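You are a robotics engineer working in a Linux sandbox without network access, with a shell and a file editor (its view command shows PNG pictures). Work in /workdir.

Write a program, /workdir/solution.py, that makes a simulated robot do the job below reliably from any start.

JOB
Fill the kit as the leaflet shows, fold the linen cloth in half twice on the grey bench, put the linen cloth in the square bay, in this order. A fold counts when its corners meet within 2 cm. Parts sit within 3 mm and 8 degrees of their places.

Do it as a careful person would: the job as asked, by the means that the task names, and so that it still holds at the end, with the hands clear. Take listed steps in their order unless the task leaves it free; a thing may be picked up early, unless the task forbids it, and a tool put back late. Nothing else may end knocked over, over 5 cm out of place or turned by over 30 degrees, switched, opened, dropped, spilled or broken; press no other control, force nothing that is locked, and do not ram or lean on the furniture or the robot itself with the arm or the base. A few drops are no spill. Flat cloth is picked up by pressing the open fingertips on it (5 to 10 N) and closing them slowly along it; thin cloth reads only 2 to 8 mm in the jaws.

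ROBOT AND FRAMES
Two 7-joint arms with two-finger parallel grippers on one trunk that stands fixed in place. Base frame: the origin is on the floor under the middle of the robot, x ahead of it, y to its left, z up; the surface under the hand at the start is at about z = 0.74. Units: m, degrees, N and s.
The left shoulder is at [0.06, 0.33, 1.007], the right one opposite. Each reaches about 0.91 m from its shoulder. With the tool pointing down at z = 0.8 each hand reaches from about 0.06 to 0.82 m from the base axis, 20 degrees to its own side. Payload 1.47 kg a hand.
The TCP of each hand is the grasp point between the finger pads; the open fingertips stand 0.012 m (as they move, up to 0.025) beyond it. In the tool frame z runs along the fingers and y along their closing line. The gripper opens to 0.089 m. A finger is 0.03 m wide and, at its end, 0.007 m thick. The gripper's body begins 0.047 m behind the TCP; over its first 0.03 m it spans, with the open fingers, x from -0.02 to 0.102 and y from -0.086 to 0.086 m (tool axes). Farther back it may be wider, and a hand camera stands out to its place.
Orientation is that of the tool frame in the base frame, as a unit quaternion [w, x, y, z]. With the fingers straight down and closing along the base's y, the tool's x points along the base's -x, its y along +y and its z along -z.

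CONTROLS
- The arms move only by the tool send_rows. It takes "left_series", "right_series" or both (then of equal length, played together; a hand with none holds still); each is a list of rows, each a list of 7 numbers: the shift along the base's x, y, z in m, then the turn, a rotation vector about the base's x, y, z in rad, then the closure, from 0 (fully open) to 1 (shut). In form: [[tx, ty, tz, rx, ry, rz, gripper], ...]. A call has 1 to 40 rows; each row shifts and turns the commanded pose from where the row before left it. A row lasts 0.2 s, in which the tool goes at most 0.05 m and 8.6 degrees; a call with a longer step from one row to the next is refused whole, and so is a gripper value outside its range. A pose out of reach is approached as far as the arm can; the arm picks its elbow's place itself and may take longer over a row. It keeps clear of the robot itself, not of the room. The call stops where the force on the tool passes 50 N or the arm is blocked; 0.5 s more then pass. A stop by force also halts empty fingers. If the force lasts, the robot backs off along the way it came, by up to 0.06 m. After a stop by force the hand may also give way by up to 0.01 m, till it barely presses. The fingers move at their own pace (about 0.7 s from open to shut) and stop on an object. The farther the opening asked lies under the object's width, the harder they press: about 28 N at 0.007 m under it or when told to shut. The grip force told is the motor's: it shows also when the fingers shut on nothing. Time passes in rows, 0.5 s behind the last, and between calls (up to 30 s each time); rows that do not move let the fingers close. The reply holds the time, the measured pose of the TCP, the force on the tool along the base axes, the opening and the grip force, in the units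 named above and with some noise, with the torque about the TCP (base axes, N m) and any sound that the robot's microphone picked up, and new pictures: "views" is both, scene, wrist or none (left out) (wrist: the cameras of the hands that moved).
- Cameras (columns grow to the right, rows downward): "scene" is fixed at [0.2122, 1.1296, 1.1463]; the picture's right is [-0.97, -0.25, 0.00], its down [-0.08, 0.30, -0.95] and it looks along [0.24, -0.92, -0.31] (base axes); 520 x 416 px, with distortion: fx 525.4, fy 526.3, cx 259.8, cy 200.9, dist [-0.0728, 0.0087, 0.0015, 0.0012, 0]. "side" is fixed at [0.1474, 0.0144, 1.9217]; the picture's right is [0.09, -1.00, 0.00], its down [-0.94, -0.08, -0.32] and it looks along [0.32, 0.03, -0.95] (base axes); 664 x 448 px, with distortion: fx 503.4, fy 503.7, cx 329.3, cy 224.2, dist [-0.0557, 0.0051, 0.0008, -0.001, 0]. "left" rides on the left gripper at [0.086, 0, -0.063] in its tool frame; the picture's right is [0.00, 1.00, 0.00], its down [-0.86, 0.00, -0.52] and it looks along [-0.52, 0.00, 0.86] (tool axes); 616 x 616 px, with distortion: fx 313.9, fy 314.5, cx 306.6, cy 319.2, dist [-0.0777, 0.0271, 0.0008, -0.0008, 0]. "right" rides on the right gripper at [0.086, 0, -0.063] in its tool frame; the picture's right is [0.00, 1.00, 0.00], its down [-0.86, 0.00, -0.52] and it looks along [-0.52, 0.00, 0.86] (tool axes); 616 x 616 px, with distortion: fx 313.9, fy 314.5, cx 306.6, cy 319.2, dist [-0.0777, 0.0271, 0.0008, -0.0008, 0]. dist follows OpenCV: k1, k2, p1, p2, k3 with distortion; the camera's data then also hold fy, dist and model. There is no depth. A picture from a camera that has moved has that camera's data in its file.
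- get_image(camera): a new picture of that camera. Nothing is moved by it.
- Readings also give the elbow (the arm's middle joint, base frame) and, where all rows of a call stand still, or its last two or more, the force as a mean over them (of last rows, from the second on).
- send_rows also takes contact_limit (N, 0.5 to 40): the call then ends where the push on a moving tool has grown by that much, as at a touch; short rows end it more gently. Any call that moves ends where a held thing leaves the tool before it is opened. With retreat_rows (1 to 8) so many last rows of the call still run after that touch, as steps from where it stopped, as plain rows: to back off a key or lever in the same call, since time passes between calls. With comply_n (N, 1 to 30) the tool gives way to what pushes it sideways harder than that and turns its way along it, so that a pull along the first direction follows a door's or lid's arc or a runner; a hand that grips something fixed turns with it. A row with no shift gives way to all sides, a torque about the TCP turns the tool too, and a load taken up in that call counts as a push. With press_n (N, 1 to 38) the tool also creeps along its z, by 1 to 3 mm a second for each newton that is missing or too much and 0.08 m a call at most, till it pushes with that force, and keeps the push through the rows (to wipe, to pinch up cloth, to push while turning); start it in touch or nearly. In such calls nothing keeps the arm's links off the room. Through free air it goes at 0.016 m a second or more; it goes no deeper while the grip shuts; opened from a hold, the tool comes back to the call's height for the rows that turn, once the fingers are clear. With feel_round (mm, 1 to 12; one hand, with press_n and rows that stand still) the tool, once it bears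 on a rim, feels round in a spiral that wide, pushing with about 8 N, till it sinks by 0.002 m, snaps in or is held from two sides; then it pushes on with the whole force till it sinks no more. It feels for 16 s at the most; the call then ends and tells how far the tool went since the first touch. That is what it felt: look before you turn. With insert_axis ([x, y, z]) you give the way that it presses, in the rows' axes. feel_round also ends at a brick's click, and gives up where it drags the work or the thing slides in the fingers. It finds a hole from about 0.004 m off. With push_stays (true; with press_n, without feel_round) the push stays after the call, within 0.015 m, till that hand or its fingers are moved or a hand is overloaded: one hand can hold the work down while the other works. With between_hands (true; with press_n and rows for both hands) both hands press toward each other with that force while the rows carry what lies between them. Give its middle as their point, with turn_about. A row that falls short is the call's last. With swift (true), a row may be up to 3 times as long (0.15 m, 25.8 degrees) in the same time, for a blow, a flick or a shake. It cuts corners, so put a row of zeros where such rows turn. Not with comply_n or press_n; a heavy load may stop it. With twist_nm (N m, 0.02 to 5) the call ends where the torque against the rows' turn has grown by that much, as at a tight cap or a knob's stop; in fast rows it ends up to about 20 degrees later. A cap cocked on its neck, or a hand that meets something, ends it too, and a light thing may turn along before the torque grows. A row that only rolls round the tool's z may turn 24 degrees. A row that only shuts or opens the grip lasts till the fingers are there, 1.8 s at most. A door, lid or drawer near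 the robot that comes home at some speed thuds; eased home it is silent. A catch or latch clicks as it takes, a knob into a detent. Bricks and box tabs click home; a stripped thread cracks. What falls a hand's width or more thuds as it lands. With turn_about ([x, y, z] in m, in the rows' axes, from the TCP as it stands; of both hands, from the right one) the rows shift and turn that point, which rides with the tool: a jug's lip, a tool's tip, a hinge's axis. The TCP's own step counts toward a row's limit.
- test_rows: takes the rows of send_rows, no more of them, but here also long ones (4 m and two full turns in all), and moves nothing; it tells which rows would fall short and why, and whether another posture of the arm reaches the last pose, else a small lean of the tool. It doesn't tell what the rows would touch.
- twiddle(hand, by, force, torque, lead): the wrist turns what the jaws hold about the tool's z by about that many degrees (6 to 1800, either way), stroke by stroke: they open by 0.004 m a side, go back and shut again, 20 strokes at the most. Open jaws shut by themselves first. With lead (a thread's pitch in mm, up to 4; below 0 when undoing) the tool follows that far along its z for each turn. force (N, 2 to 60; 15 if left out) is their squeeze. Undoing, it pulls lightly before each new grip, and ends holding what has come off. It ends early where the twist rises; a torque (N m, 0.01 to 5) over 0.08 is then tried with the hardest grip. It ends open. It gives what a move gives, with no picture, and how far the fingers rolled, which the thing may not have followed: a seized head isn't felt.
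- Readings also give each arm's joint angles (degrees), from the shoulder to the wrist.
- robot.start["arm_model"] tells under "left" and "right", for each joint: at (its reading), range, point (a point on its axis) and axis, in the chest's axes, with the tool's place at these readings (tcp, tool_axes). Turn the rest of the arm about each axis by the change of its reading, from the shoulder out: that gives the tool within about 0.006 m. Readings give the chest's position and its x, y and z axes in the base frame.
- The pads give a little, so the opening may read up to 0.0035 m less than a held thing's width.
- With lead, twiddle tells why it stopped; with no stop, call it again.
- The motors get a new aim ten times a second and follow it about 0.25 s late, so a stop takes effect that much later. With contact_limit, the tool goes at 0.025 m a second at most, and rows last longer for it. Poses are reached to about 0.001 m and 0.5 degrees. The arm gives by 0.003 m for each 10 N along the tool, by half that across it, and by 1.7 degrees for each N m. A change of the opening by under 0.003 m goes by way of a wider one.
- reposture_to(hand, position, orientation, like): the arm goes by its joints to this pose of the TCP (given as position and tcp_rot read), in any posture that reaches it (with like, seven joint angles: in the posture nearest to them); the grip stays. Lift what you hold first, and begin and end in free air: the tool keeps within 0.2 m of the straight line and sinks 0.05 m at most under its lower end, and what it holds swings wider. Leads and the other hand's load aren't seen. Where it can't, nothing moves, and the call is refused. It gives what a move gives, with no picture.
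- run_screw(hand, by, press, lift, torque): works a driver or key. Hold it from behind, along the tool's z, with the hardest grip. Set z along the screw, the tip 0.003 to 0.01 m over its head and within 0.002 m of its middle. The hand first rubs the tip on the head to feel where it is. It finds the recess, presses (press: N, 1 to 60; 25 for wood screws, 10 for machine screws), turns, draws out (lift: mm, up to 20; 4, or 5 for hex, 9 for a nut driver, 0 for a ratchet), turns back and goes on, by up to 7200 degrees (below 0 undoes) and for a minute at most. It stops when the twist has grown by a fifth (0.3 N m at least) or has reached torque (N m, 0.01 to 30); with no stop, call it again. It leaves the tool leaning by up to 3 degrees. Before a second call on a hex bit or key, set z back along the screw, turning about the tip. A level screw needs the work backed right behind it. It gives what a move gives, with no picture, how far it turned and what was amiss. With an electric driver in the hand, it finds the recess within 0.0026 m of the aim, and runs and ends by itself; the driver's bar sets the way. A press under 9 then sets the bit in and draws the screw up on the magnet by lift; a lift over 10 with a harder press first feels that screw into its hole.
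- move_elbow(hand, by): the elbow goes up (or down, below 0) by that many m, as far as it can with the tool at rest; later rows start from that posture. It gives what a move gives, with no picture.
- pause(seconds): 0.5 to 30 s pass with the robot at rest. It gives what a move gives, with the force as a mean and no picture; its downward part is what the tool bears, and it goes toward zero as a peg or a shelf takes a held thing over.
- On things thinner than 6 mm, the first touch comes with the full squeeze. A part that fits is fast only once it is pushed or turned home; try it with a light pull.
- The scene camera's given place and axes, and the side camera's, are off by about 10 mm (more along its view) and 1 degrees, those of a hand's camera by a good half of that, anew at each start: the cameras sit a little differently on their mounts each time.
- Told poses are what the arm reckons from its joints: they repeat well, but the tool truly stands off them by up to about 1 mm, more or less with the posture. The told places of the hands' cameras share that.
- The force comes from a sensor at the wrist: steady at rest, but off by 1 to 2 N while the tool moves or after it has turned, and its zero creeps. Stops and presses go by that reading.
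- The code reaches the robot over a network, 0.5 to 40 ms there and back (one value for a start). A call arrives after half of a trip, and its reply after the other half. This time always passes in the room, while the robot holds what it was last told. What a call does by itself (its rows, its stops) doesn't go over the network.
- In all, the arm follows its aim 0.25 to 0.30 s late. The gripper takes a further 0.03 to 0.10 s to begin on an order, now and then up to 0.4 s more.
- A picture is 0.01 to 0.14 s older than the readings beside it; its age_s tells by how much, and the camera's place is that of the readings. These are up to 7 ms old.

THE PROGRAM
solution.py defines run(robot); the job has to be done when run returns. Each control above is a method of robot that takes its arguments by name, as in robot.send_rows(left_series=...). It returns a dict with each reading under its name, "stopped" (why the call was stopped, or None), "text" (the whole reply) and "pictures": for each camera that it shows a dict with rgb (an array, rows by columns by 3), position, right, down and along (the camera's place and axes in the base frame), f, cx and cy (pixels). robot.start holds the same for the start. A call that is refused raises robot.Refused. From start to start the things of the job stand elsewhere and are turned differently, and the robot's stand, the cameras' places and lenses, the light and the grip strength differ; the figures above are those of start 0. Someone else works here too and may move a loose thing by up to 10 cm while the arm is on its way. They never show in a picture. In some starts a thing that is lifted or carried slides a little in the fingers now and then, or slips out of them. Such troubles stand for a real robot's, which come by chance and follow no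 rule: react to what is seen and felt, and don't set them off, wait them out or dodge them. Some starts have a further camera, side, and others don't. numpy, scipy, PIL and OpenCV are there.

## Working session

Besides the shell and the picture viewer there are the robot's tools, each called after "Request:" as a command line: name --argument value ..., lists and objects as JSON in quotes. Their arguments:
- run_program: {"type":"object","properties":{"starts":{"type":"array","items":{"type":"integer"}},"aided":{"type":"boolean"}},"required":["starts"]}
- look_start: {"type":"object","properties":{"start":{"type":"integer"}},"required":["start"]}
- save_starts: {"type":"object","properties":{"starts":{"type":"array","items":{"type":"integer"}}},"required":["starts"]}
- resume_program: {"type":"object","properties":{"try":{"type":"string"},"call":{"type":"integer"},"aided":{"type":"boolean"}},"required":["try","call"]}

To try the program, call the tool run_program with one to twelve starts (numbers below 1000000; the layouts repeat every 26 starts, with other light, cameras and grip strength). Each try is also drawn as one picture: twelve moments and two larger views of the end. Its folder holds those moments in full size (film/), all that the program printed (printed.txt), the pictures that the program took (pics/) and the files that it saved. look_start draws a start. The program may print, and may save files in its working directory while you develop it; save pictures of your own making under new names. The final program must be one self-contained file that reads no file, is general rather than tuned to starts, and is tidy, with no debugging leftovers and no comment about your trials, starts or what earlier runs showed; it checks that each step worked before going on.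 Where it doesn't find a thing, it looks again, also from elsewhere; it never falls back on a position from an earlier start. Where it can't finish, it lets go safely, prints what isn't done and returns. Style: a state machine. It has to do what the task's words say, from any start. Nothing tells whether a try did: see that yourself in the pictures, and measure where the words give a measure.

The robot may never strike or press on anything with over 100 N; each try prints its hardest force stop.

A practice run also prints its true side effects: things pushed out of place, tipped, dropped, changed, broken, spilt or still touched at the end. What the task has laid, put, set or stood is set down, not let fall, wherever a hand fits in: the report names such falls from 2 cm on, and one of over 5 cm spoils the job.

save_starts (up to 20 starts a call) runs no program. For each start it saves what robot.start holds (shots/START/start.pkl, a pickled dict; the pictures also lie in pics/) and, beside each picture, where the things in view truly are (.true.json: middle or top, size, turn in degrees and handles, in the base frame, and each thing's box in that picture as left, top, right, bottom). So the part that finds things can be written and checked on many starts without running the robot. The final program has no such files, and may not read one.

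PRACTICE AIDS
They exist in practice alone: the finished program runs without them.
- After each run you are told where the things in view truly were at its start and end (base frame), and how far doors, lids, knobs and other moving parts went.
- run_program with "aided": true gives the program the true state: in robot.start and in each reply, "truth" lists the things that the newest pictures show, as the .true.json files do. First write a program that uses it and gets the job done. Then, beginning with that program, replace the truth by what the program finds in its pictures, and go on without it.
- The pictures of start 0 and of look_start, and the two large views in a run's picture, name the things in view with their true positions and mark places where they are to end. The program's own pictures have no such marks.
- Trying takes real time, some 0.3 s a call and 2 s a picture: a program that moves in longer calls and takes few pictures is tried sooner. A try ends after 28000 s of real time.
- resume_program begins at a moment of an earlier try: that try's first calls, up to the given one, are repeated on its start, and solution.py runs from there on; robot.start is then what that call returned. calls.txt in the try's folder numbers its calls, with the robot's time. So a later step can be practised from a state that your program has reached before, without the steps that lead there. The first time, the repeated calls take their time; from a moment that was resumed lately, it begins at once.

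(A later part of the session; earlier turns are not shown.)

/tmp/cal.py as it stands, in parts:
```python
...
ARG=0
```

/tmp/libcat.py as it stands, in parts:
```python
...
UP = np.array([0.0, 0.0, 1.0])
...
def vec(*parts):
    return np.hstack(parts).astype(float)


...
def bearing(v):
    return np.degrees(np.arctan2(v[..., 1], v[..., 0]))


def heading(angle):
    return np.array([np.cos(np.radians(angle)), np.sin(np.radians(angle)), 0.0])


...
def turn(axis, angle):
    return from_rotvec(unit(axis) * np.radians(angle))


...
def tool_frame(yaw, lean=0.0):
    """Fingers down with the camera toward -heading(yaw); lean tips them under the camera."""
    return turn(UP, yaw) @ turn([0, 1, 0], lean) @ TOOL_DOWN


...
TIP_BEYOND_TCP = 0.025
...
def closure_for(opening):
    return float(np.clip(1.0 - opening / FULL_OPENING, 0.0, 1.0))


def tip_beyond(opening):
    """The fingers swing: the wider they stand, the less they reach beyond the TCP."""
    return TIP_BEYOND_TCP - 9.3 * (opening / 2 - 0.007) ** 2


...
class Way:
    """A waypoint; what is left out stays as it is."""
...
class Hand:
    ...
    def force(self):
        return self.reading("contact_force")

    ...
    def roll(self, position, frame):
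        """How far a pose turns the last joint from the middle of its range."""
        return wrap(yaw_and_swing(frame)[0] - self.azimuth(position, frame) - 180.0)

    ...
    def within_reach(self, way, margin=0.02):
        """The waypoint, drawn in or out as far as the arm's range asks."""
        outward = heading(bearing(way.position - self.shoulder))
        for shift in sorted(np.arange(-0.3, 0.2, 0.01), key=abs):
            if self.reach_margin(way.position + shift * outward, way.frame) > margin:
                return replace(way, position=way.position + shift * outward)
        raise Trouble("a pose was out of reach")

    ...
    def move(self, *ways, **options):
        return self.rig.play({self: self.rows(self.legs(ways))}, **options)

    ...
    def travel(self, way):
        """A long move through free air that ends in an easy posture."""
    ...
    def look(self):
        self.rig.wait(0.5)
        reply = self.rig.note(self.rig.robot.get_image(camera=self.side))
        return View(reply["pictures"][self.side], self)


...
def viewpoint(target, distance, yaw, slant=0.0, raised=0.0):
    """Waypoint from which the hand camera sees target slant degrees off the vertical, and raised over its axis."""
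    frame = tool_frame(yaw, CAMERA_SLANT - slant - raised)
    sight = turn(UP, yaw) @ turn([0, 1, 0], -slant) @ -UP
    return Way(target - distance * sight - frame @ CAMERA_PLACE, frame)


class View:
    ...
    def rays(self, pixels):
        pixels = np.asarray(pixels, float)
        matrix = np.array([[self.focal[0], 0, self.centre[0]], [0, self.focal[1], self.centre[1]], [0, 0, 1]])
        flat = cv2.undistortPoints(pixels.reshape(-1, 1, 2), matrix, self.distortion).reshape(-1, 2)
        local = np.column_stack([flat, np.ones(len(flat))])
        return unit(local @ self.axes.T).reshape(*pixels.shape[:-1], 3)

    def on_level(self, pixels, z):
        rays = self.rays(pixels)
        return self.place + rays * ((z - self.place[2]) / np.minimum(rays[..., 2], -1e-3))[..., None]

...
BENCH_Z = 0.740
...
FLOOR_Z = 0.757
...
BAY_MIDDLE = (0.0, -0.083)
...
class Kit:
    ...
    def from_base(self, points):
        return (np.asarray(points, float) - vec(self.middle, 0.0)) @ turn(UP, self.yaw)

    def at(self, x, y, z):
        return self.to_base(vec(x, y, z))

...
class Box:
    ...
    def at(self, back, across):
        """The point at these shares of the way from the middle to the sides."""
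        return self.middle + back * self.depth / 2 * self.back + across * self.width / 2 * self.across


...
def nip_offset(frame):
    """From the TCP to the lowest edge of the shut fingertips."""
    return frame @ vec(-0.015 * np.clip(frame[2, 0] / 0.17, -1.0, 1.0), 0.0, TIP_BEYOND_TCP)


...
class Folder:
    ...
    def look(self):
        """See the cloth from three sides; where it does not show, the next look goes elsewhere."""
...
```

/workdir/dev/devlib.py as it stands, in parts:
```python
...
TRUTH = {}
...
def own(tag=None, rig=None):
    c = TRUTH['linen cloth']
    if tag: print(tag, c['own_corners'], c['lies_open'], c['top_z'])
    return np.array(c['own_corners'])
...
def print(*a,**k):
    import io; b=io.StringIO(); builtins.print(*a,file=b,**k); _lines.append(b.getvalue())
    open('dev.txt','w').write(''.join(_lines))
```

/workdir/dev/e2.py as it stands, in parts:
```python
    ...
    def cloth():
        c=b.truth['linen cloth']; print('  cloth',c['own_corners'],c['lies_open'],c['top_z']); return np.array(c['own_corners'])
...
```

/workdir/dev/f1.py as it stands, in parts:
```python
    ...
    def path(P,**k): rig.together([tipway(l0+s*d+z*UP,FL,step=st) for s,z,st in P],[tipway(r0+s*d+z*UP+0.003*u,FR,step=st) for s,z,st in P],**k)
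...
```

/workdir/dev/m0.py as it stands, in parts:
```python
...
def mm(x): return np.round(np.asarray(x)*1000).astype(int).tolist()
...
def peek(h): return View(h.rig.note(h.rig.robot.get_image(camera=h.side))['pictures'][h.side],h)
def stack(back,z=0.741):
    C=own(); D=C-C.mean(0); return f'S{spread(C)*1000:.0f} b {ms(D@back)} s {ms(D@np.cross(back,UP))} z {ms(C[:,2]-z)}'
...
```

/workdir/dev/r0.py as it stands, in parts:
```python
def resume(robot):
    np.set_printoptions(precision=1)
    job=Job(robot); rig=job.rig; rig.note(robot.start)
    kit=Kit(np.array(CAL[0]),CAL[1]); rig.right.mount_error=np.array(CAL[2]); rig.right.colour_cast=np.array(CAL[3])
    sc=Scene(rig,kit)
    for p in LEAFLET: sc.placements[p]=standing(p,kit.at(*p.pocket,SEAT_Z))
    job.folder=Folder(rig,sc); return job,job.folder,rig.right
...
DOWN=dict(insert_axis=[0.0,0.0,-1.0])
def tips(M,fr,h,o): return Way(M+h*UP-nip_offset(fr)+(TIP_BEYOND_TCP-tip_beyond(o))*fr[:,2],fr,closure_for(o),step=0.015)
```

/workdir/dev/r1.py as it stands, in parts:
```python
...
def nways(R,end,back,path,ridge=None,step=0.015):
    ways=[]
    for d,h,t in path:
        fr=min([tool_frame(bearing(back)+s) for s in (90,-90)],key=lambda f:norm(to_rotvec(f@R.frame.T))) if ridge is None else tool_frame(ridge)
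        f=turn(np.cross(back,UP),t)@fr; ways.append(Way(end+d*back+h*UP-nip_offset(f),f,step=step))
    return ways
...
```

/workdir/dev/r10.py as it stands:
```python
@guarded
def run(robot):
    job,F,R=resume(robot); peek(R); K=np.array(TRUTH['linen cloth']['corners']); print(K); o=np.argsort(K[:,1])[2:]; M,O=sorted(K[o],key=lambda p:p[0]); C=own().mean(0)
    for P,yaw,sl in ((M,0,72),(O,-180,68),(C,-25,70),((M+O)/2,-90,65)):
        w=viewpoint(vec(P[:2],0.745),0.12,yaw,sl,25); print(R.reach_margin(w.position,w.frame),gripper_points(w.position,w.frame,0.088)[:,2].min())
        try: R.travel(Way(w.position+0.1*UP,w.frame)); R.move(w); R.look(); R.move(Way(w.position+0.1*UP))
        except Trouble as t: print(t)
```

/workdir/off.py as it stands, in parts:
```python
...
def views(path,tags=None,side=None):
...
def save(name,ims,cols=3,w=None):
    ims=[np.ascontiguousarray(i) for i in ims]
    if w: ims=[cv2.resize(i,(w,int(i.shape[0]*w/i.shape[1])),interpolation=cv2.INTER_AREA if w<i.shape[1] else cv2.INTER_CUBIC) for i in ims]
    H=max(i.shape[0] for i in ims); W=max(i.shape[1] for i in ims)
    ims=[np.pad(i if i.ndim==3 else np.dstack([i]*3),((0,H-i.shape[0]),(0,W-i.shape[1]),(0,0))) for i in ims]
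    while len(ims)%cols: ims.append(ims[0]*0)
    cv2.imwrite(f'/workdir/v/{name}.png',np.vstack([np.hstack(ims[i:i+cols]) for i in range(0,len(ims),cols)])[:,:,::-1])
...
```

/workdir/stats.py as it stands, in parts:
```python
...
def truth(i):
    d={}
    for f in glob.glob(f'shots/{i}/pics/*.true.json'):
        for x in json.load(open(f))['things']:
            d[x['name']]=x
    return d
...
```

```bash
cd /workdir && sed -n 1,105p src/d_kit.py && sed -n 1,75p src/f_plan.py
```

```text
# --------------------------------------------------------------------------
# The kit, its parts and the bench around it
# --------------------------------------------------------------------------
# Places are in the kit's frame: origin under its middle, x away from the robot.

BENCH_Z = 0.740
BOARD_Z = 0.752
FLOOR_Z = 0.757
SEAT_Z = 0.760
RAIL_Z = 0.760
RIM_Z = 0.772
BENCH_FRONT = -0.167
BENCH_END = -0.652
LEAFLET_X = (0.186, 0.339)
LEAFLET_Y = (-0.112, 0.308)
LEAFLET_TOP = 1.017
BOARD_X = (-0.147, 0.383)
BOARD_Y = (-0.197, 0.393)
KIT_X, KIT_Y = (-0.118, 0.118), (-0.178, 0.178)
BAY_X, BAY_Y = (-0.087, 0.087), (-0.170, 0.004)
BAY_MIDDLE = (0.0, -0.083)
RAIL_X = (-0.065, 0.065)
WOOD = (215, 185, 135)
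WOOD_HUE = (0.24, -0.48)
OWN, PALE, EITHER = range(3)


@dataclass(frozen=True)
class Shape:
    """A turned part, in mm from its foot."""
    bands: tuple  # lower height and radius, upper height and radius, finish
    discs: tuple  # height, radius and finish of circles that show from above
    spot: float  # height of the middle of its coloured bulk
    holds: tuple  # where to grip: height on the part, and how far behind the fingertips; the best first
    pocket_mm: float

    @property
    def height(self):
        return self.bands[-1][2] / 1000.0

    @property
    def radius(self):
        return max(band[3] for band in self.bands) / 1000.0


JAR = Shape(((0, 16, 19, 16, PALE), (19, 17, 29, 17, OWN)), ((29, 17, OWN),), 25, ((24, 7), (26, 5)), 17.5)
MOULD = Shape(((0, 22, 22, 22, OWN),), ((22, 22, OWN), (22, 15, OWN)), 18, ((20, 3.5),), 22.5)
BEAKER = Shape(((0, 16.5, 40, 17.3, OWN),), ((40, 17.3, OWN), (40, 14.3, OWN)), 26, ((30, 11), (32, 7), (26, 5)), 17.5)
TINT = Shape(((0, 11.3, 40, 11.3, EITHER), (45, 8, 55, 8, PALE), (55, 5, 70, 2.8, OWN)), (), 32, ((31, 11), (34, 6)), 12)
GLOSS = Shape(((0, 12, 43, 12, OWN), (43, 8.8, 78, 8.8, PALE)), ((78, 8.8, PALE),), 24, ((34, 11), (37, 6)), 12.5)
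RESIN = Shape(((0, 13.8, 52, 13.8, OWN), (57, 10, 70, 10, OWN), (70, 6.5, 94, 2, OWN)), (), 36, ((41, 11), (45, 6)), 14.5)


@dataclass(frozen=True)
class Part:
    name: str
    shape: Shape
    hue: object  # two colour axes as in tones(), or "black" or "white"
    row: int
    column: int
    mark: tuple  # colour of its pocket's floor

    @property
    def pocket(self):
        return 0.081 - 0.054 * self.row, 0.1445 - 0.054 * self.column

    @property
    def pocket_radius(self):
        return self.shape.pocket_mm / 1000.0

    @property
    def sunk(self):
        """The part as much as shows of it in its pocket."""
        lowest = (1000.0 * (RIM_Z - SEAT_Z), *self.shape.bands[0][1:])
        return replace(self, shape=replace(self.shape, bands=(lowest, *self.shape.bands[1:])))


LEAFLET = (
    Part("yellow tint bottle", TINT, (0.44, -2.6), 0, 2, (170, 130, 30)),
    Part("small resin bottle", RESIN, "black", 0, 1, (45, 38, 38)),
    Part("red tint bottle", TINT, (2.35, -0.26), 0, 0, (145, 35, 32)),
    Part("blue gel jar", JAR, (-0.62, 0.40), 1, 2, (85, 125, 165)),
    Part("gloss bottle", GLOSS, (-0.8, -0.28), 1, 1, (45, 105, 95)),
    Part("purple gel jar", JAR, (0.60, 0.92), 1, 0, (120, 75, 145)),
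    Part("green gel jar", JAR, (-0.39, -0.95), 2, 2, (100, 130, 65)),
    Part("beige gel jar", JAR, (0.24, -0.48), 2, 1, (160, 130, 90)),
    Part("pink gel jar", JAR, (0.77, 0.21), 2, 0, (180, 95, 110)),
    Part("ring mould", MOULD, "white", 3, 2, (160, 150, 140)),
    Part("mixing beaker", BEAKER, (1.45, -1.85), 3, 0, (160, 85, 35)),
)


@dataclass
class Kit:
    """Where the kit stands."""
    middle: np.ndarray
    yaw: float

    def to_base(self, points):
        return np.asarray(points, float) @ turn(UP, self.yaw).T + vec(self.middle, 0.0)

    def from_base(self, points):
        return (np.asarray(points, float) - vec(self.middle, 0.0)) @ turn(UP, self.yaw)

    def at(self, x, y, z):
# --------------------------------------------------------------------------
# Planning grips and routes
# --------------------------------------------------------------------------

APPROACH = 0.07
BERTH = 0.012
RELEASE_GAP = 0.008
PEDESTAL_RADIUS = 0.075


@dataclass
class Grip:
    """How a part sits in the fingers: its middle and its axis in the tool frame."""
    part: Part
    middle: np.ndarray
    axis: np.ndarray

    @classmethod
    def of(cls, placement, position, frame):
        return cls(placement.part, (placement.middle - position) @ frame, placement.axis @ frame)

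    def held(self, position, frame):
        return Placement(self.part, position + frame @ self.middle, frame @ self.axis)

    def tool_pose(self, placement, closing):
        """The pose of the tool that holds a placement, with the fingers closing along a direction."""
        def basis(side, axis):
            side = unit(side - (side @ axis) * axis)
            return np.column_stack([np.cross(side, axis), side, axis])

        frame = basis(closing, placement.axis) @ basis(vec(0, 1, 0), self.axis).T
        return placement.middle - frame @ self.middle, frame


def possible_grips(part):
    """Grips with what speaks against each, the best first."""
    shape, grips = part.shape, []
    for (rank, (height, depth)), cant, aside in itertools.product(
            enumerate(shape.holds), (0, 15, -15, 30, -30, 45, -45, 58, -58), (0.0, 0.008, -0.008)):
        if cant or not aside:
            axis = vec(np.sin(np.radians(cant)), 0.0, -np.cos(np.radians(cant)))
            point = vec(aside, 0.0, tip_beyond(2 * shape.radius) - depth / 1000.0)
            middle = point + (shape.height / 2 - height / 1000.0) * axis
            grips.append((abs(cant) / 15.0 + 0.4 * rank + 60.0 * abs(aside), Grip(part, middle, axis)))
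    return sorted(grips, key=lambda grip: grip[0])


class Scene:
    """What stands on the bench, as far as it is known, and how to get past it."""

    def __init__(self, rig, kit):
        self.kit, self.placements = kit, {}
        sheet = [kit.at(np.interp(z, (BOARD_Z, LEAFLET_TOP), LEAFLET_X) + back, y, z)
                 for y in np.linspace(*LEAFLET_Y, 22) for z in np.linspace(BOARD_Z, LEAFLET_TOP, 18)
                 for back in (-0.005, 0.015)]
        pedestals = [vec(hand.shoulder[:2], z) + PEDESTAL_RADIUS * circle(16)
                     for hand in (rig.left, rig.right) for z in np.arange(0.75, 1.08, 0.025)]
        wall = [kit.at(x, BENCH_END - 0.005, z) for x in np.arange(-0.3, 0.5, 0.025) for z in np.arange(0.75, 1.4, 0.025)]
        self.fixtures = np.vstack([sheet, *pedestals, wall])

    def obstacles(self, without=None):
        return np.vstack([self.fixtures, *(p.skin() for p in self.placements.values() if p.part != without)])

    def gaps(self, position, frame, opening, obstacles):
        """The gripper's distance from the obstacles' points, and from the ground."""
        boxes = gripper_boxes(opening)
        local = (obstacles - position) @ frame
        local = local[np.all(abs(local - (0.02, 0.0, -0.1)) < (0.12, 0.13, 0.17), 1)][:, None]
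        outside = norm(np.maximum(np.maximum(boxes[:, 0] - local, local - boxes[:, 1]), 0.0))
        points = gripper_points(position, frame, opening)
        return outside.min(initial=0.03), np.min(points[:, 2] - self.kit.surface(points, 0.002))

    def best_approach(self, hand, grip, placement, openings, shunned=()):
        """Cost, tool pose and opening of the best way to stand with a grip at a placement."""
        level = unit(np.cross(UP, placement.axis)) if placement.tilt > 5.0 else heading(0.0)
```

```bash
cd /workdir && ./rs 075_start9 dev/r10.py "ARG={}"
```

```text
(no output)
```

Request:
resume_program --try "090_start9" --call 176 --aided true

```text
start 9: the program ran to its end; ended at 370 s after 16 calls; force stops 0; side effects: none; picture: runs/093_start9/film.png
truly, at the start (base frame, m): green gel jar middle [0.651, 0.492, 0.754], turned 44.0 degrees; blue gel jar middle [0.413, 0.466, 0.754], turned -13.0 degrees; pink gel jar middle [0.481, 0.483, 0.754], turned -7.0 degrees; purple gel jar middle [0.57, 0.443, 0.754], turned -101.0 degrees; beige gel jar middle [0.49, 0.396, 0.766], turned 14.0 degrees; ring mould middle [0.457, 0.261, 0.763], turned -83.0 degrees; mixing beaker middle [0.661, 0.248, 0.772], turned 88.0 degrees; gloss bottle middle [0.402, 0.246, 0.779], turned 158.0 degrees; yellow tint bottle middle [0.717, 0.451, 0.775], turned 44.0 degrees; red tint bottle middle [0.743, 0.387, 0.787], turned -98.0 degrees; small resin bottle middle [0.529, 0.298, 0.799], turned -138.0 degrees; linen cloth middle [0.578, -0.391, 0.759], its own corners [[0.606, -0.505, 0.741], [0.592, -0.412, 0.741], [0.563, -0.293, 0.741], [0.476, -0.424, 0.741]], 26% lying open; grey bench top [0.785, 0.155, 0.74], turned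 -90.0 degrees; square bay top [0.562, -0.056, 0.757], turned -90.0 degrees; class kit middle [0.562, 0.027, 0.762], turned -90.0 degrees; kit board middle [0.68, 0.125, 0.75], turned -90.0 degrees
truly, at the end (base frame, m): green gel jar middle [0.651, 0.492, 0.754], turned 44.0 degrees; blue gel jar middle [0.413, 0.466, 0.754], turned -13.0 degrees; pink gel jar middle [0.481, 0.483, 0.754], turned -7.0 degrees; purple gel jar middle [0.57, 0.443, 0.754], turned -101.0 degrees; beige gel jar middle [0.49, 0.396, 0.766], turned 14.0 degrees; ring mould middle [0.457, 0.261, 0.763], turned -83.0 degrees; mixing beaker middle [0.661, 0.248, 0.772], turned 88.0 degrees; gloss bottle middle [0.402, 0.246, 0.779], turned 158.0 degrees; yellow tint bottle middle [0.717, 0.451, 0.775], turned 44.0 degrees; red tint bottle middle [0.743, 0.387, 0.787], turned -98.0 degrees; small resin bottle middle [0.529, 0.298, 0.799], turned -138.0 degrees; linen cloth middle [0.54, -0.318, 0.743], its own corners [[0.485, -0.39, 0.741], [0.487, -0.389, 0.742], [0.484, -0.393, 0.743], [0.486, -0.389, 0.755]], 26% lying open; square bay top [0.562, -0.056, 0.757], turned -90.0 degrees; class kit middle [0.562, 0.027, 0.762], turned -90.0 degrees; kit board middle [0.68, 0.125, 0.75], turned -90.0 degrees
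```

```bash
cd /workdir && ./exn 1 1: 2 500
```

```text
runs/093_start9/
[[ 0.5 -0.3  0.7]
 [ 0.5 -0.4  0.7]
 [ 0.6 -0.4  0.7]
 [ 0.6 -0.2  0.7]]
0.009954055446599303 0.7625909202429142
-0.10622034575771744 0.7708854246643733
a pose was out of reach
0.022859220988609846 0.7667514228327297
0.14127482035410432 0.7770257311701115
11:54:54
```

View /workdir/v/a.png

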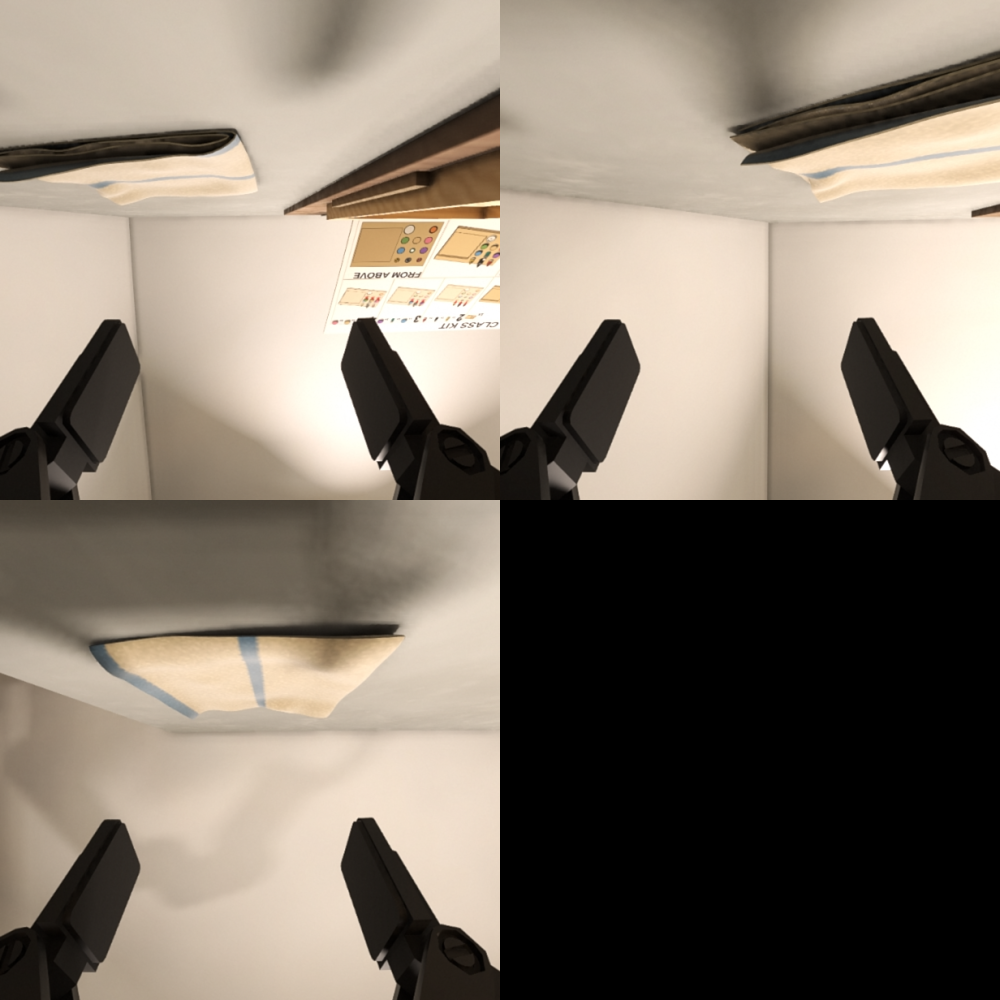

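```bash
cd /workdir && cat > /tmp/z.py <<F
from off import *
V=views('093_start9')[1:]
a=V[0].rgb[130:260,120:340][::-1,::-1]; b=V[2].rgb[130:260,90:520][::-1,::-1]
g=lambda i:np.uint8(255*(i/255.)**0.55)
save('a',[g(a),g(b)],1,1000)
v=V[0]
for px in ((293,160),(296,165),(285,160),(270,160),(280,180),(250,185)):
    print(px, v.on_level(np.array(px,float),0.741), v.rays(np.array(px,float)))
print(v.place, np.array(v.truth['linen cloth']['corners']))
F
./py /tmp/z.py
```

```text
(293, 160) [ 0.468  -0.2534  0.741 ] [ 0.9365 -0.0348 -0.3488]
(296, 165) [ 0.4728 -0.2526  0.741 ] [ 0.9414 -0.0265 -0.3363]
(285, 160) [ 0.4679 -0.2562  0.741 ] [ 0.9354 -0.0579 -0.3487]
(270, 160) [ 0.4677 -0.2614  0.741 ] [ 0.932  -0.1007 -0.3482]
(280, 180) [ 0.4896 -0.2597  0.741 ] [ 0.9518 -0.0745 -0.2974]
(250, 185) [ 0.4956 -0.2733  0.741 ] [ 0.9454 -0.1622 -0.2826]
[ 0.3558 -0.2493  0.7828] [[ 0.467 -0.254  0.741]
 [ 0.484 -0.393  0.743]
 [ 0.619 -0.374  0.742]
 [ 0.604 -0.24   0.745]]
```

View /workdir/v/a.png

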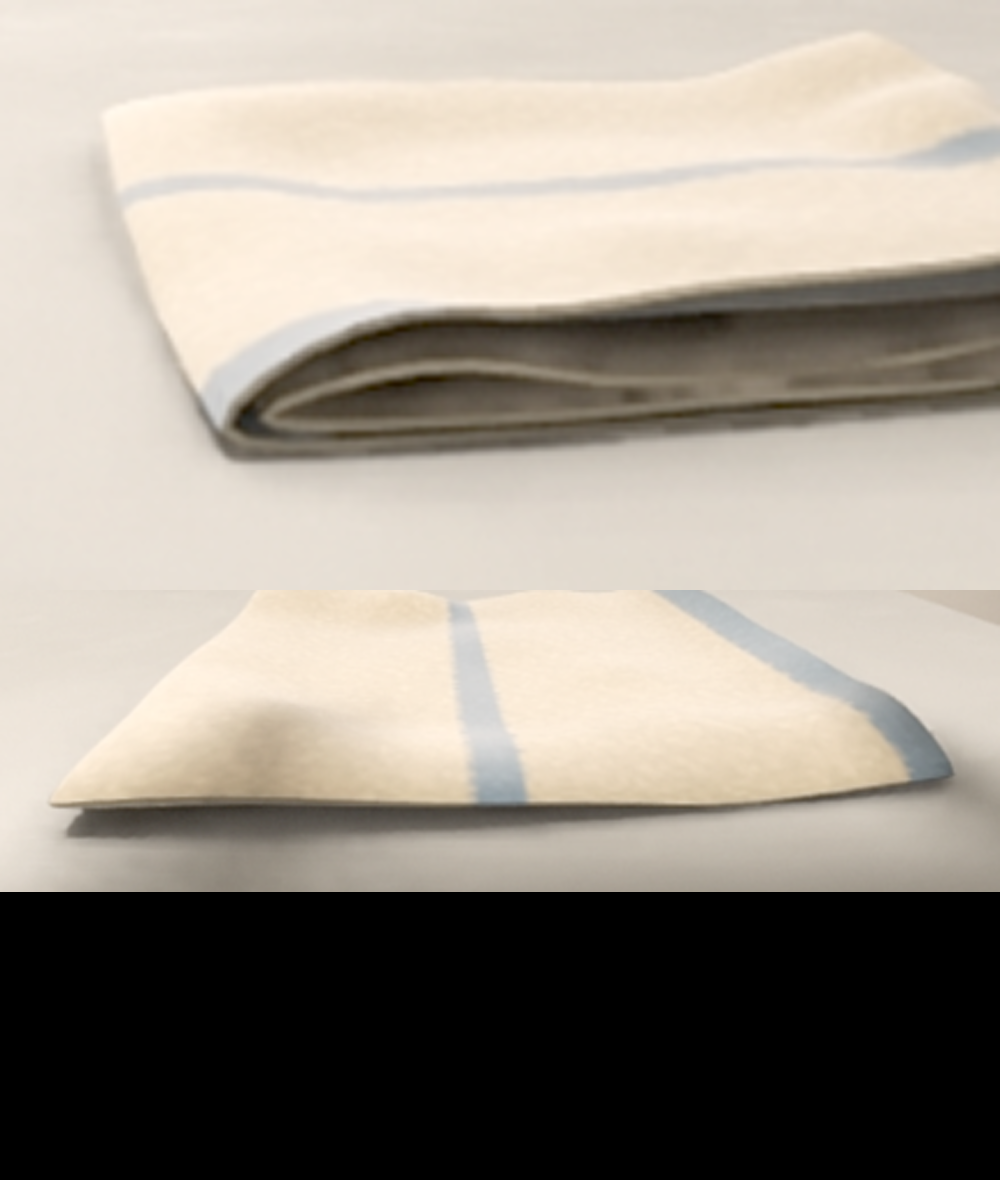

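```bash
cd /workdir && cat > dev/r11.py <<'F'
def show(tag,R,back,z=0.741):
    peek(R); print(f'  {tag} {R.opening*1000:.1f}',stack(back,z),'top',mm(TRUTH['linen cloth']['top_z']-0.74))
def across(F,R,op=0.035,cover=0.012,side=0.0,hold=0.001,force=7,drag=0.05,stop=0.066,lean=0,rel=0.03):
    b=F.box; back=b.back; m=F.cloth.map
    loc=(m.outline-b.middle)@np.array([back,b.across]).T
    near=(abs(loc[:,1]-side)<0.015)&(loc[:,0]<0); front=b.middle+np.median(loc[near,0])*back+side*b.across
    fr=tool_frame(bearing(-back)); M=front+(cover-0.015)*back
    print('roll',R.roll(M,fr))
    R.travel(Way(M+0.14*UP,fr)); R.move(Way(M+0.06*UP,closure=closure_for(op)),tips(M,fr,0.012,op)); show('at',R,back)
    R.move(Way(rows=10),Way(closure=closure_for(hold),rows=int(op/0.003)),Way(rows=3),press_n=force,**DOWN); show('shut',R,back)
    k=F.kit; bk=heading(k.yaw-90); end=k.at(*BAY_MIDDLE,FLOOR_Z)-(stop-cover+0.015)*bk
    R.move(Way(R.position+drag*UP-0.025*back,step=0.005)); show('up',R,back)
    f=tool_frame(bearing(-bk),lean)
    w=[Way(end+d*bk+h*UP-TIP_BEYOND_TCP*f[:,2],f,step=0.01) for d,h in [(0.14,BENCH_Z+drag-FLOOR_Z),(0.05,BENCH_Z+drag-FLOOR_Z-0.005),(0.0,0.02),(0.0,0.004)]]
    R.move(*w); show('down',R,back,FLOOR_Z)
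    R.move(Way(closure=closure_for(rel),rows=6),Way(rows=2),Way(R.position+0.03*UP,step=0.006),Way(R.position+0.1*UP))
    R.travel(R.within_reach(viewpoint(k.at(*BAY_MIDDLE,FLOOR_Z),0.22,-180,10,12))); R.move(Way(closure=0.0),Way(rows=2)); show('bay',R,back,FLOOR_Z)
    print(mm(k.from_base(own())[:,:2]-BAY_MIDDLE))
@guarded
def run(robot):
    job,F,R=resume(robot); F.back=heading(-90); F.last_seen=F.kit.at(0,-0.35,BENCH_Z); F.look(); print(ARG); across(F,R,**ARG)
F
./rs 075_start9 dev/r11.py "ARG={}"; ./py - <<'F'
from off import *
v=views('090_start9')[-1]; R=v.rig.right
for kx,ky in ((0.362,-0.073),(0.562,0.027),(0.362,0.177),(0.562,0.177)):
  for y in (-0.275,-0.017):
    print(kx,ky,y,[round(R.roll(vec(kx,ky+y,0.77),tool_frame(a))) for a in (90,-90)])
F
```

```text
0.362 -0.073 -0.275 [-87, 93]
0.362 -0.073 -0.017 [-128, 52]
0.562 0.027 -0.275 [-99, 81]
0.562 0.027 -0.017 [-124, 56]
0.362 0.177 -0.275 [-128, 52]
0.362 0.177 -0.017 [-148, 32]
0.562 0.177 -0.275 [-115, 65]
0.562 0.177 -0.017 [-134, 46]
```

Request:
resume_program --try "090_start9" --call 176 --aided true

```text
start 9: the program ran to its end; ended at 392 s after 23 calls; force stops 0; side effects: none; picture: runs/094_start9/film.png
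truly, at the start (base frame, m): green gel jar middle [0.651, 0.492, 0.754], turned 44.0 degrees; blue gel jar middle [0.413, 0.466, 0.754], turned -13.0 degrees; pink gel jar middle [0.481, 0.483, 0.754], turned -7.0 degrees; purple gel jar middle [0.57, 0.443, 0.754], turned -101.0 degrees; beige gel jar middle [0.49, 0.396, 0.766], turned 14.0 degrees; ring mould middle [0.457, 0.261, 0.763], turned -83.0 degrees; mixing beaker middle [0.661, 0.248, 0.772], turned 88.0 degrees; gloss bottle middle [0.402, 0.246, 0.779], turned 158.0 degrees; yellow tint bottle middle [0.717, 0.451, 0.775], turned 44.0 degrees; red tint bottle middle [0.743, 0.387, 0.787], turned -98.0 degrees; small resin bottle middle [0.529, 0.298, 0.799], turned -138.0 degrees; linen cloth middle [0.578, -0.391, 0.759], its own corners [[0.606, -0.505, 0.741], [0.592, -0.412, 0.741], [0.563, -0.293, 0.741], [0.476, -0.424, 0.741]], 26% lying open; grey bench top [0.785, 0.155, 0.74], turned -90.0 degrees; square bay top [0.562, -0.056, 0.757], turned -90.0 degrees; class kit middle [0.562, 0.027, 0.762], turned -90.0 degrees; kit board middle [0.68, 0.125, 0.75], turned -90.0 degrees
truly, at the end (base frame, m): green gel jar middle [0.651, 0.492, 0.754], turned 44.0 degrees; blue gel jar middle [0.413, 0.466, 0.754], turned -13.0 degrees; pink gel jar middle [0.481, 0.483, 0.754], turned -7.0 degrees; purple gel jar middle [0.57, 0.443, 0.754], turned -101.0 degrees; beige gel jar middle [0.49, 0.396, 0.766], turned 14.0 degrees; ring mould middle [0.457, 0.261, 0.763], turned -83.0 degrees; mixing beaker middle [0.661, 0.248, 0.772], turned 88.0 degrees; gloss bottle middle [0.402, 0.246, 0.779], turned 158.0 degrees; yellow tint bottle middle [0.717, 0.451, 0.775], turned 44.0 degrees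; red tint bottle middle [0.743, 0.387, 0.787], turned -98.0 degrees; small resin bottle middle [0.529, 0.298, 0.799], turned -138.0 degrees; linen cloth middle [0.559, -0.059, 0.76], its own corners [[0.491, -0.119, 0.758], [0.494, -0.124, 0.759], [0.49, -0.128, 0.76], [0.489, -0.094, 0.77]], 26% lying open; square bay top [0.562, -0.056, 0.757], turned -90.0 degrees; class kit middle [0.562, 0.027, 0.762], turned -90.0 degrees; kit board middle [0.68, 0.125, 0.75], turned -90.0 degrees; class kit leaflet middle [0.844, 0.125, 0.885], turned -90.0 degrees
```

```bash
cd /workdir && ./exn 1 3: 3 400
```

```text
runs/094_start9/
  a0.26 142x139 f0.96 PACKET S14 b 0,-1,3,-1 s 0,-2,2,-1 z 0,1,2,14
{}
roll -93.80828729716622
  at 34.8 S14 b 0,-1,3,-1 s 0,-2,2,-1 z 0,1,2,14 top 16
  shut 2.0 S15 b 1,0,3,-5 s 1,-1,2,-2 z 0,1,2,14 top 24
  up 1.6 S20 b 3,4,6,-13 s 0,-3,0,3 z 0,1,2,6 top 65
  down 1.6 S36 b 4,9,11,-24 s 0,-2,2,0 z 1,2,3,12 top 46
  bay 88.4 S35 b 3,8,12,-22 s 0,-2,2,-1 z 1,2,3,13 top 41
[[-72, -63], [-69, -68], [-73, -72], [-74, -38]]
11:59:31
```

View /workdir/v/a.png

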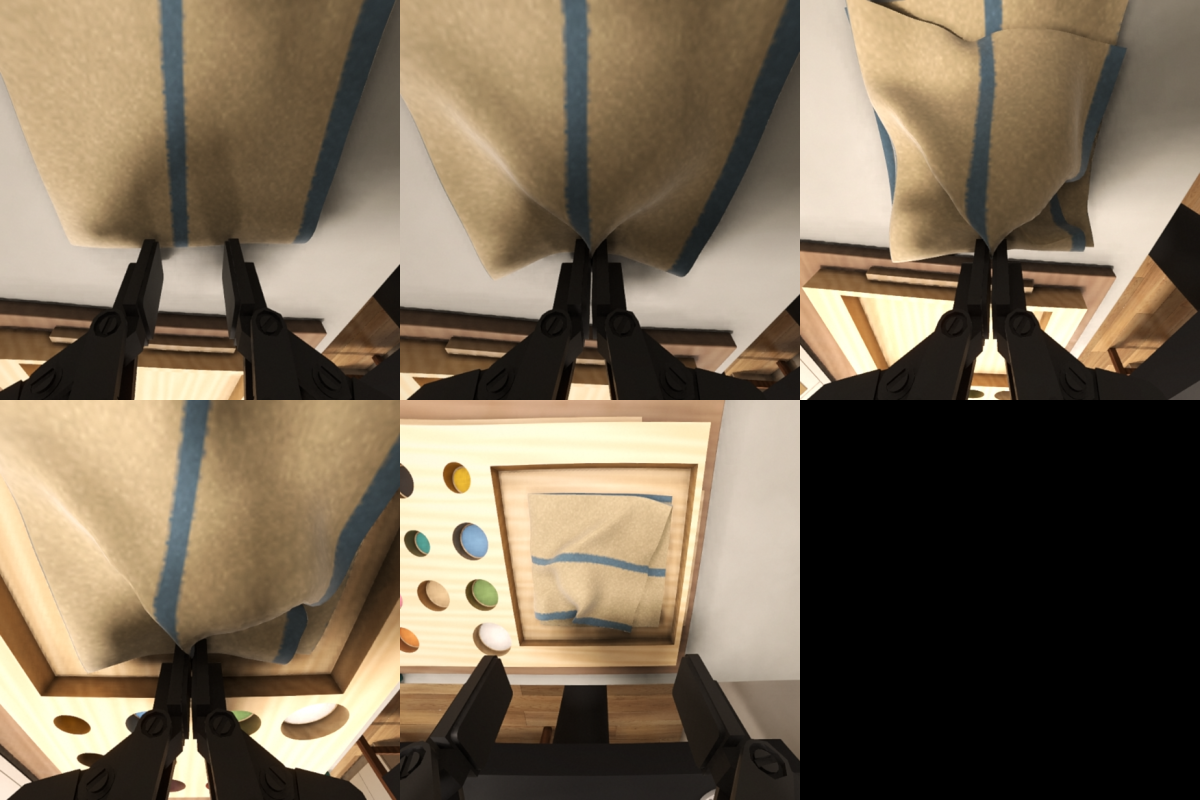

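```bash
cd /workdir && cat > dev/r12.py <<'F'
def show(tag,R,back,z=0.741):
    peek(R); print(f'  {tag} {R.opening*1000:.1f} F{R.force[2]:.0f}',stack(back,z),'top',mm(TRUTH['linen cloth']['top_z']-0.74))
def pad_pose(P,fr,o):
    return P-fr@vec(0,-np.sign(fr[2,1])*o/2,tip_beyond(o))
def lift(F,R,path,side=0.0,hold=0.0,drag=0.05,end_tilt=15,stop=0.066,go=True):
    b=F.box; back=b.back; m=F.cloth.map
    loc=(m.outline-b.middle)@np.array([back,b.across]).T
    near=(abs(loc[:,1]-side)<0.015)&(loc[:,0]<0); front=b.middle+np.median(loc[near,0])*back+side*b.across
    f0=min([tool_frame(bearing(back)+s) for s in (90,-90)],key=lambda f:abs(R.roll(front,f)))
    def way(x,z,t,o,**k):
        fr=turn(np.cross(back,UP),t)@f0; z=max(z,7.5*np.sin(np.radians(t))-0.3)
        return Way(pad_pose(front+x/1000*back+z/1000*UP,fr,max(o,2)/1000),fr,closure_for(o/1000),**k)
    x,z,t,o=path[0]
    R.travel(way(x,130,t,o)); R.move(way(x,15,t,o,step=0.02),way(x,z,t,o,step=0.005),Way(rows=2))
    for p in path[1:]:
        R.move(way(*p,rows=5),Way(rows=2)); show(str(p),R,back)
    x,z,t,o=path[-1]
    R.move(*[way(x,z,t,q,rows=1) for q in np.linspace(o,hold*1000,14)],Way(rows=3)); show('shut',R,back)
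    k=F.kit; bk=heading(k.yaw-90); end=k.at(*BAY_MIDDLE,FLOOR_Z)-stop*bk
    nip=R.position+nip_offset(R.frame)
    R.move(Way(R.position+(BENCH_Z+drag-nip[2])*UP-0.025*back,step=0.005)); show('up',R,back)
    if not go: return
    w=nways(R,end,bk,[(0.14,BENCH_Z+drag-FLOOR_Z,30),(0.05,BENCH_Z+drag-FLOOR_Z-0.005,end_tilt),(0.0,0.012,end_tilt)],step=0.01)
    R.move(*w); show('down',R,back,FLOOR_Z)
    p=w[-1].position-0.04*w[-1].frame[:,2]
    R.move(Way(closure=closure_for(0.016),rows=4),Way(rows=2),Way(p,step=0.006),Way(p+0.05*UP))
    R.move(R.within_reach(viewpoint(k.at(*BAY_MIDDLE,FLOOR_Z),0.22,-180,10,12))); R.move(Way(closure=0.0),Way(rows=2)); show('bay',R,back,FLOOR_Z)
    print(mm(k.from_base(own())[:,:2]-BAY_MIDDLE))
@guarded
def run(robot):
    job,F,R=resume(robot); F.back=heading(-90); F.last_seen=F.kit.at(0,-0.35,BENCH_Z); F.look(); print(ARG); lift(F,R,**ARG)
F
./rs 075_start9 dev/r12.py "ARG=dict(path=[(-7,0,7,85),(4,0,7,74),(7,7,20,70),(12,12,40,60),(19,7,40,45)])"
```

```text
(no output)
```

Request:
resume_program --try "090_start9" --call 176 --aided true

```text
start 9: the program ran to its end; ended at 397 s after 30 calls; force stops 0; side effects: none; picture: runs/095_start9/film.png
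truly, at the start (base frame, m): green gel jar middle [0.651, 0.492, 0.754], turned 44.0 degrees; blue gel jar middle [0.413, 0.466, 0.754], turned -13.0 degrees; pink gel jar middle [0.481, 0.483, 0.754], turned -7.0 degrees; purple gel jar middle [0.57, 0.443, 0.754], turned -101.0 degrees; beige gel jar middle [0.49, 0.396, 0.766], turned 14.0 degrees; ring mould middle [0.457, 0.261, 0.763], turned -83.0 degrees; mixing beaker middle [0.661, 0.248, 0.772], turned 88.0 degrees; gloss bottle middle [0.402, 0.246, 0.779], turned 158.0 degrees; yellow tint bottle middle [0.717, 0.451, 0.775], turned 44.0 degrees; red tint bottle middle [0.743, 0.387, 0.787], turned -98.0 degrees; small resin bottle middle [0.529, 0.298, 0.799], turned -138.0 degrees; linen cloth middle [0.578, -0.391, 0.759], its own corners [[0.606, -0.505, 0.741], [0.592, -0.412, 0.741], [0.563, -0.293, 0.741], [0.476, -0.424, 0.741]], 26% lying open; grey bench top [0.785, 0.155, 0.74], turned -90.0 degrees; square bay top [0.562, -0.056, 0.757], turned -90.0 degrees; class kit middle [0.562, 0.027, 0.762], turned -90.0 degrees; kit board middle [0.68, 0.125, 0.75], turned -90.0 degrees
truly, at the end (base frame, m): green gel jar middle [0.651, 0.492, 0.754], turned 44.0 degrees; blue gel jar middle [0.413, 0.466, 0.754], turned -13.0 degrees; pink gel jar middle [0.481, 0.483, 0.754], turned -7.0 degrees; purple gel jar middle [0.57, 0.443, 0.754], turned -101.0 degrees; beige gel jar middle [0.49, 0.396, 0.766], turned 14.0 degrees; ring mould middle [0.457, 0.261, 0.763], turned -83.0 degrees; mixing beaker middle [0.661, 0.248, 0.772], turned 88.0 degrees; gloss bottle middle [0.402, 0.246, 0.779], turned 158.0 degrees; yellow tint bottle middle [0.717, 0.451, 0.775], turned 44.0 degrees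; red tint bottle middle [0.743, 0.387, 0.787], turned -98.0 degrees; small resin bottle middle [0.529, 0.298, 0.799], turned -138.0 degrees; linen cloth middle [0.56, -0.046, 0.76], its own corners [[0.496, -0.115, 0.758], [0.498, -0.113, 0.759], [0.496, -0.114, 0.76], [0.496, -0.098, 0.771]], 26% lying open; square bay top [0.562, -0.055, 0.757], turned -90.0 degrees; class kit middle [0.562, 0.028, 0.762], turned -90.0 degrees; kit board middle [0.68, 0.125, 0.75], turned -90.0 degrees; class kit leaflet middle [0.844, 0.125, 0.885], turned -90.0 degrees
```

```bash
cd /workdir && ./exn 1 3: 4 380
```

```text
runs/095_start9/
  a0.26 142x140 f0.96 PACKET S14 b 0,-1,3,-1 s 0,-2,2,-1 z 0,1,2,14
{'path': [(-7, 0, 7, 85), (4, 0, 7, 74), (7, 7, 20, 70), (12, 12, 40, 60), (19, 7, 40, 45)]}
  (4, 0, 7, 74) 74.4 F3 S14 b 0,-1,3,-1 s 0,-2,2,-1 z 0,1,2,14 top 16
  (7, 7, 20, 70) 70.4 F0 S14 b -1,-1,2,0 s 0,-2,2,-1 z 0,1,2,14 top 16
  (12, 12, 40, 60) 60.0 F0 S13 b -1,-1,3,-1 s 1,-1,2,-1 z 0,1,2,13 top 20
  (19, 7, 40, 45) 44.8 F0 S13 b -1,-1,3,-1 s 0,-2,2,-1 z 0,1,2,13 top 23
  shut 10.4 F3 S16 b 2,2,2,-5 s 1,-1,2,-1 z 0,1,2,14 top 20
  up 10.4 F-0 S16 b 3,3,0,-7 s 1,-2,2,-1 z 0,1,1,13 top 62
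  down 2.4 F0 S21 b 5,3,4,-12 s 1,-1,1,-2 z 1,2,3,14 top 43
  bay 88.4 F0 S21 b 5,3,4,-12 s 1,-1,1,-1 z 1,2,3,14 top 35
[[-67, -59], [-65, -57], [-67, -58], [-67, -42]]
12:04:16
```

View /workdir/v/a.png

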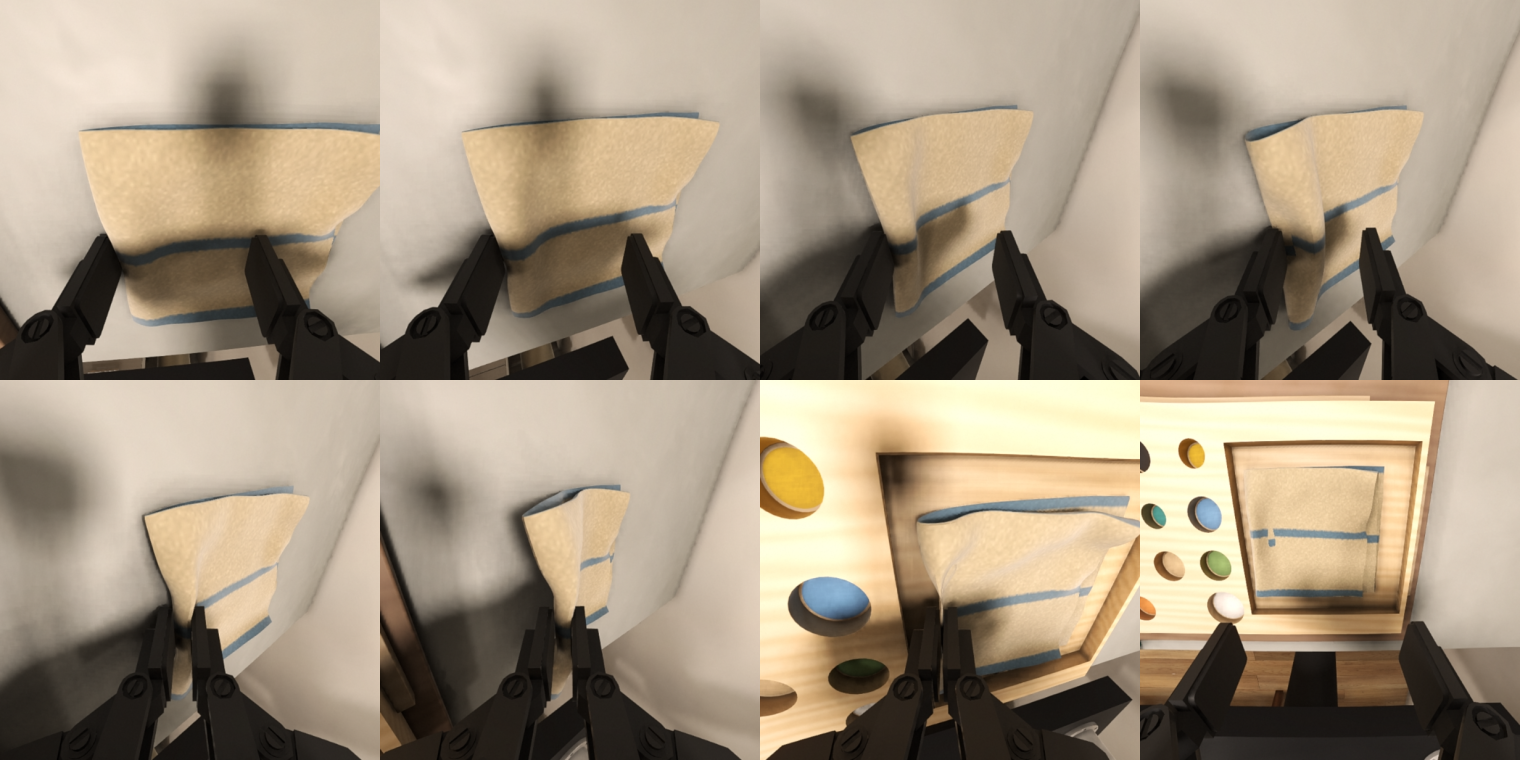

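```bash
cd /workdir && ./rs 075_start9 dev/r12.py "ARG=dict(path=[(-7,0,7,85),(4,0,7,74),(7,7,20,70),(11,12,40,60),(16,9,42,55),(12,24,45,45)])"
```

```text
(no output)
```

Request:
resume_program --try "090_start9" --call 176 --aided true

```text
start 9: the program ran to its end; ended at 400 s after 32 calls; force stops 0; side effects: none; picture: runs/096_start9/film.png
truly, at the start (base frame, m): green gel jar middle [0.651, 0.492, 0.754], turned 44.0 degrees; blue gel jar middle [0.413, 0.466, 0.754], turned -13.0 degrees; pink gel jar middle [0.481, 0.483, 0.754], turned -7.0 degrees; purple gel jar middle [0.57, 0.443, 0.754], turned -101.0 degrees; beige gel jar middle [0.49, 0.396, 0.766], turned 14.0 degrees; ring mould middle [0.457, 0.261, 0.763], turned -83.0 degrees; mixing beaker middle [0.661, 0.248, 0.772], turned 88.0 degrees; gloss bottle middle [0.402, 0.246, 0.779], turned 158.0 degrees; yellow tint bottle middle [0.717, 0.451, 0.775], turned 44.0 degrees; red tint bottle middle [0.743, 0.387, 0.787], turned -98.0 degrees; small resin bottle middle [0.529, 0.298, 0.799], turned -138.0 degrees; linen cloth middle [0.578, -0.391, 0.759], its own corners [[0.606, -0.505, 0.741], [0.592, -0.412, 0.741], [0.563, -0.293, 0.741], [0.476, -0.424, 0.741]], 26% lying open; grey bench top [0.785, 0.155, 0.74], turned -90.0 degrees; square bay top [0.562, -0.056, 0.757], turned -90.0 degrees; class kit middle [0.562, 0.027, 0.762], turned -90.0 degrees; kit board middle [0.68, 0.125, 0.75], turned -90.0 degrees
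truly, at the end (base frame, m): green gel jar middle [0.651, 0.492, 0.754], turned 44.0 degrees; blue gel jar middle [0.413, 0.466, 0.754], turned -13.0 degrees; pink gel jar middle [0.481, 0.483, 0.754], turned -7.0 degrees; purple gel jar middle [0.57, 0.443, 0.754], turned -101.0 degrees; beige gel jar middle [0.49, 0.396, 0.766], turned 14.0 degrees; ring mould middle [0.457, 0.261, 0.763], turned -83.0 degrees; mixing beaker middle [0.661, 0.248, 0.772], turned 88.0 degrees; gloss bottle middle [0.402, 0.246, 0.779], turned 158.0 degrees; yellow tint bottle middle [0.717, 0.451, 0.775], turned 44.0 degrees; red tint bottle middle [0.743, 0.387, 0.787], turned -98.0 degrees; small resin bottle middle [0.529, 0.298, 0.799], turned -138.0 degrees; linen cloth middle [0.54, -0.319, 0.743], its own corners [[0.485, -0.391, 0.741], [0.487, -0.39, 0.742], [0.484, -0.394, 0.743], [0.486, -0.39, 0.755]], 27% lying open; square bay top [0.562, -0.056, 0.757], turned -90.0 degrees; class kit middle [0.562, 0.027, 0.762], turned -90.0 degrees; kit board middle [0.68, 0.125, 0.75], turned -90.0 degrees; class kit leaflet middle [0.844, 0.125, 0.885], turned -90.0 degrees
```

```bash
cd /workdir && ./exn 1 5: 4 340
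```

```text
runs/096_start9/
  a0.26 142x140 f0.96 PACKET S14 b 0,-1,3,-1 s 0,-2,2,-1 z 0,1,2,14
{'path': [(-7, 0, 7, 85), (4, 0, 7, 74), (7, 7, 20, 70), (11, 12, 40, 60), (16, 9, 42, 55), (12, 24, 45, 45)]}
  (4, 0, 7, 74) 75.2 F3 S14 b 0,-1,3,-1 s 0,-2,2,-1 z 0,1,2,14 top 16
  (7, 7, 20, 70) 70.4 F0 S14 b 0,-1,3,-1 s 0,-2,2,-1 z 0,1,2,14 top 16
  (11, 12, 40, 60) 60.0 F0 S13 b -1,-1,2,0 s 0,-2,2,-1 z 0,1,2,13 top 19
  (16, 9, 42, 55) 55.2 F0 S13 b -1,-1,2,0 s 0,-2,2,-1 z 0,1,2,13 top 23
  (12, 24, 45, 45) 45.2 F0 S14 b 0,-1,3,-1 s 0,-2,2,-1 z 0,1,2,14 top 16
  shut 0.0 F0 S14 b 0,-1,3,-1 s 0,-2,2,-1 z 0,1,2,14 top 16
  up 0.0 F0 S14 b 0,-1,3,-1 s 0,-2,2,-1 z 0,1,2,14 top 16
  down 0.0 F0 S14 b 0,-1,3,-1 s 0,-2,2,-1 z -16,-15,-14,-2 top 16
  bay 88.8 F0 S14 b 0,-1,3,-1 s 0,-2,2,-1 z -16,-15,-14,-2 top 16
[[-78, -335], [-76, -334], [-79, -338], [-77, -334]]
12:06:44
```

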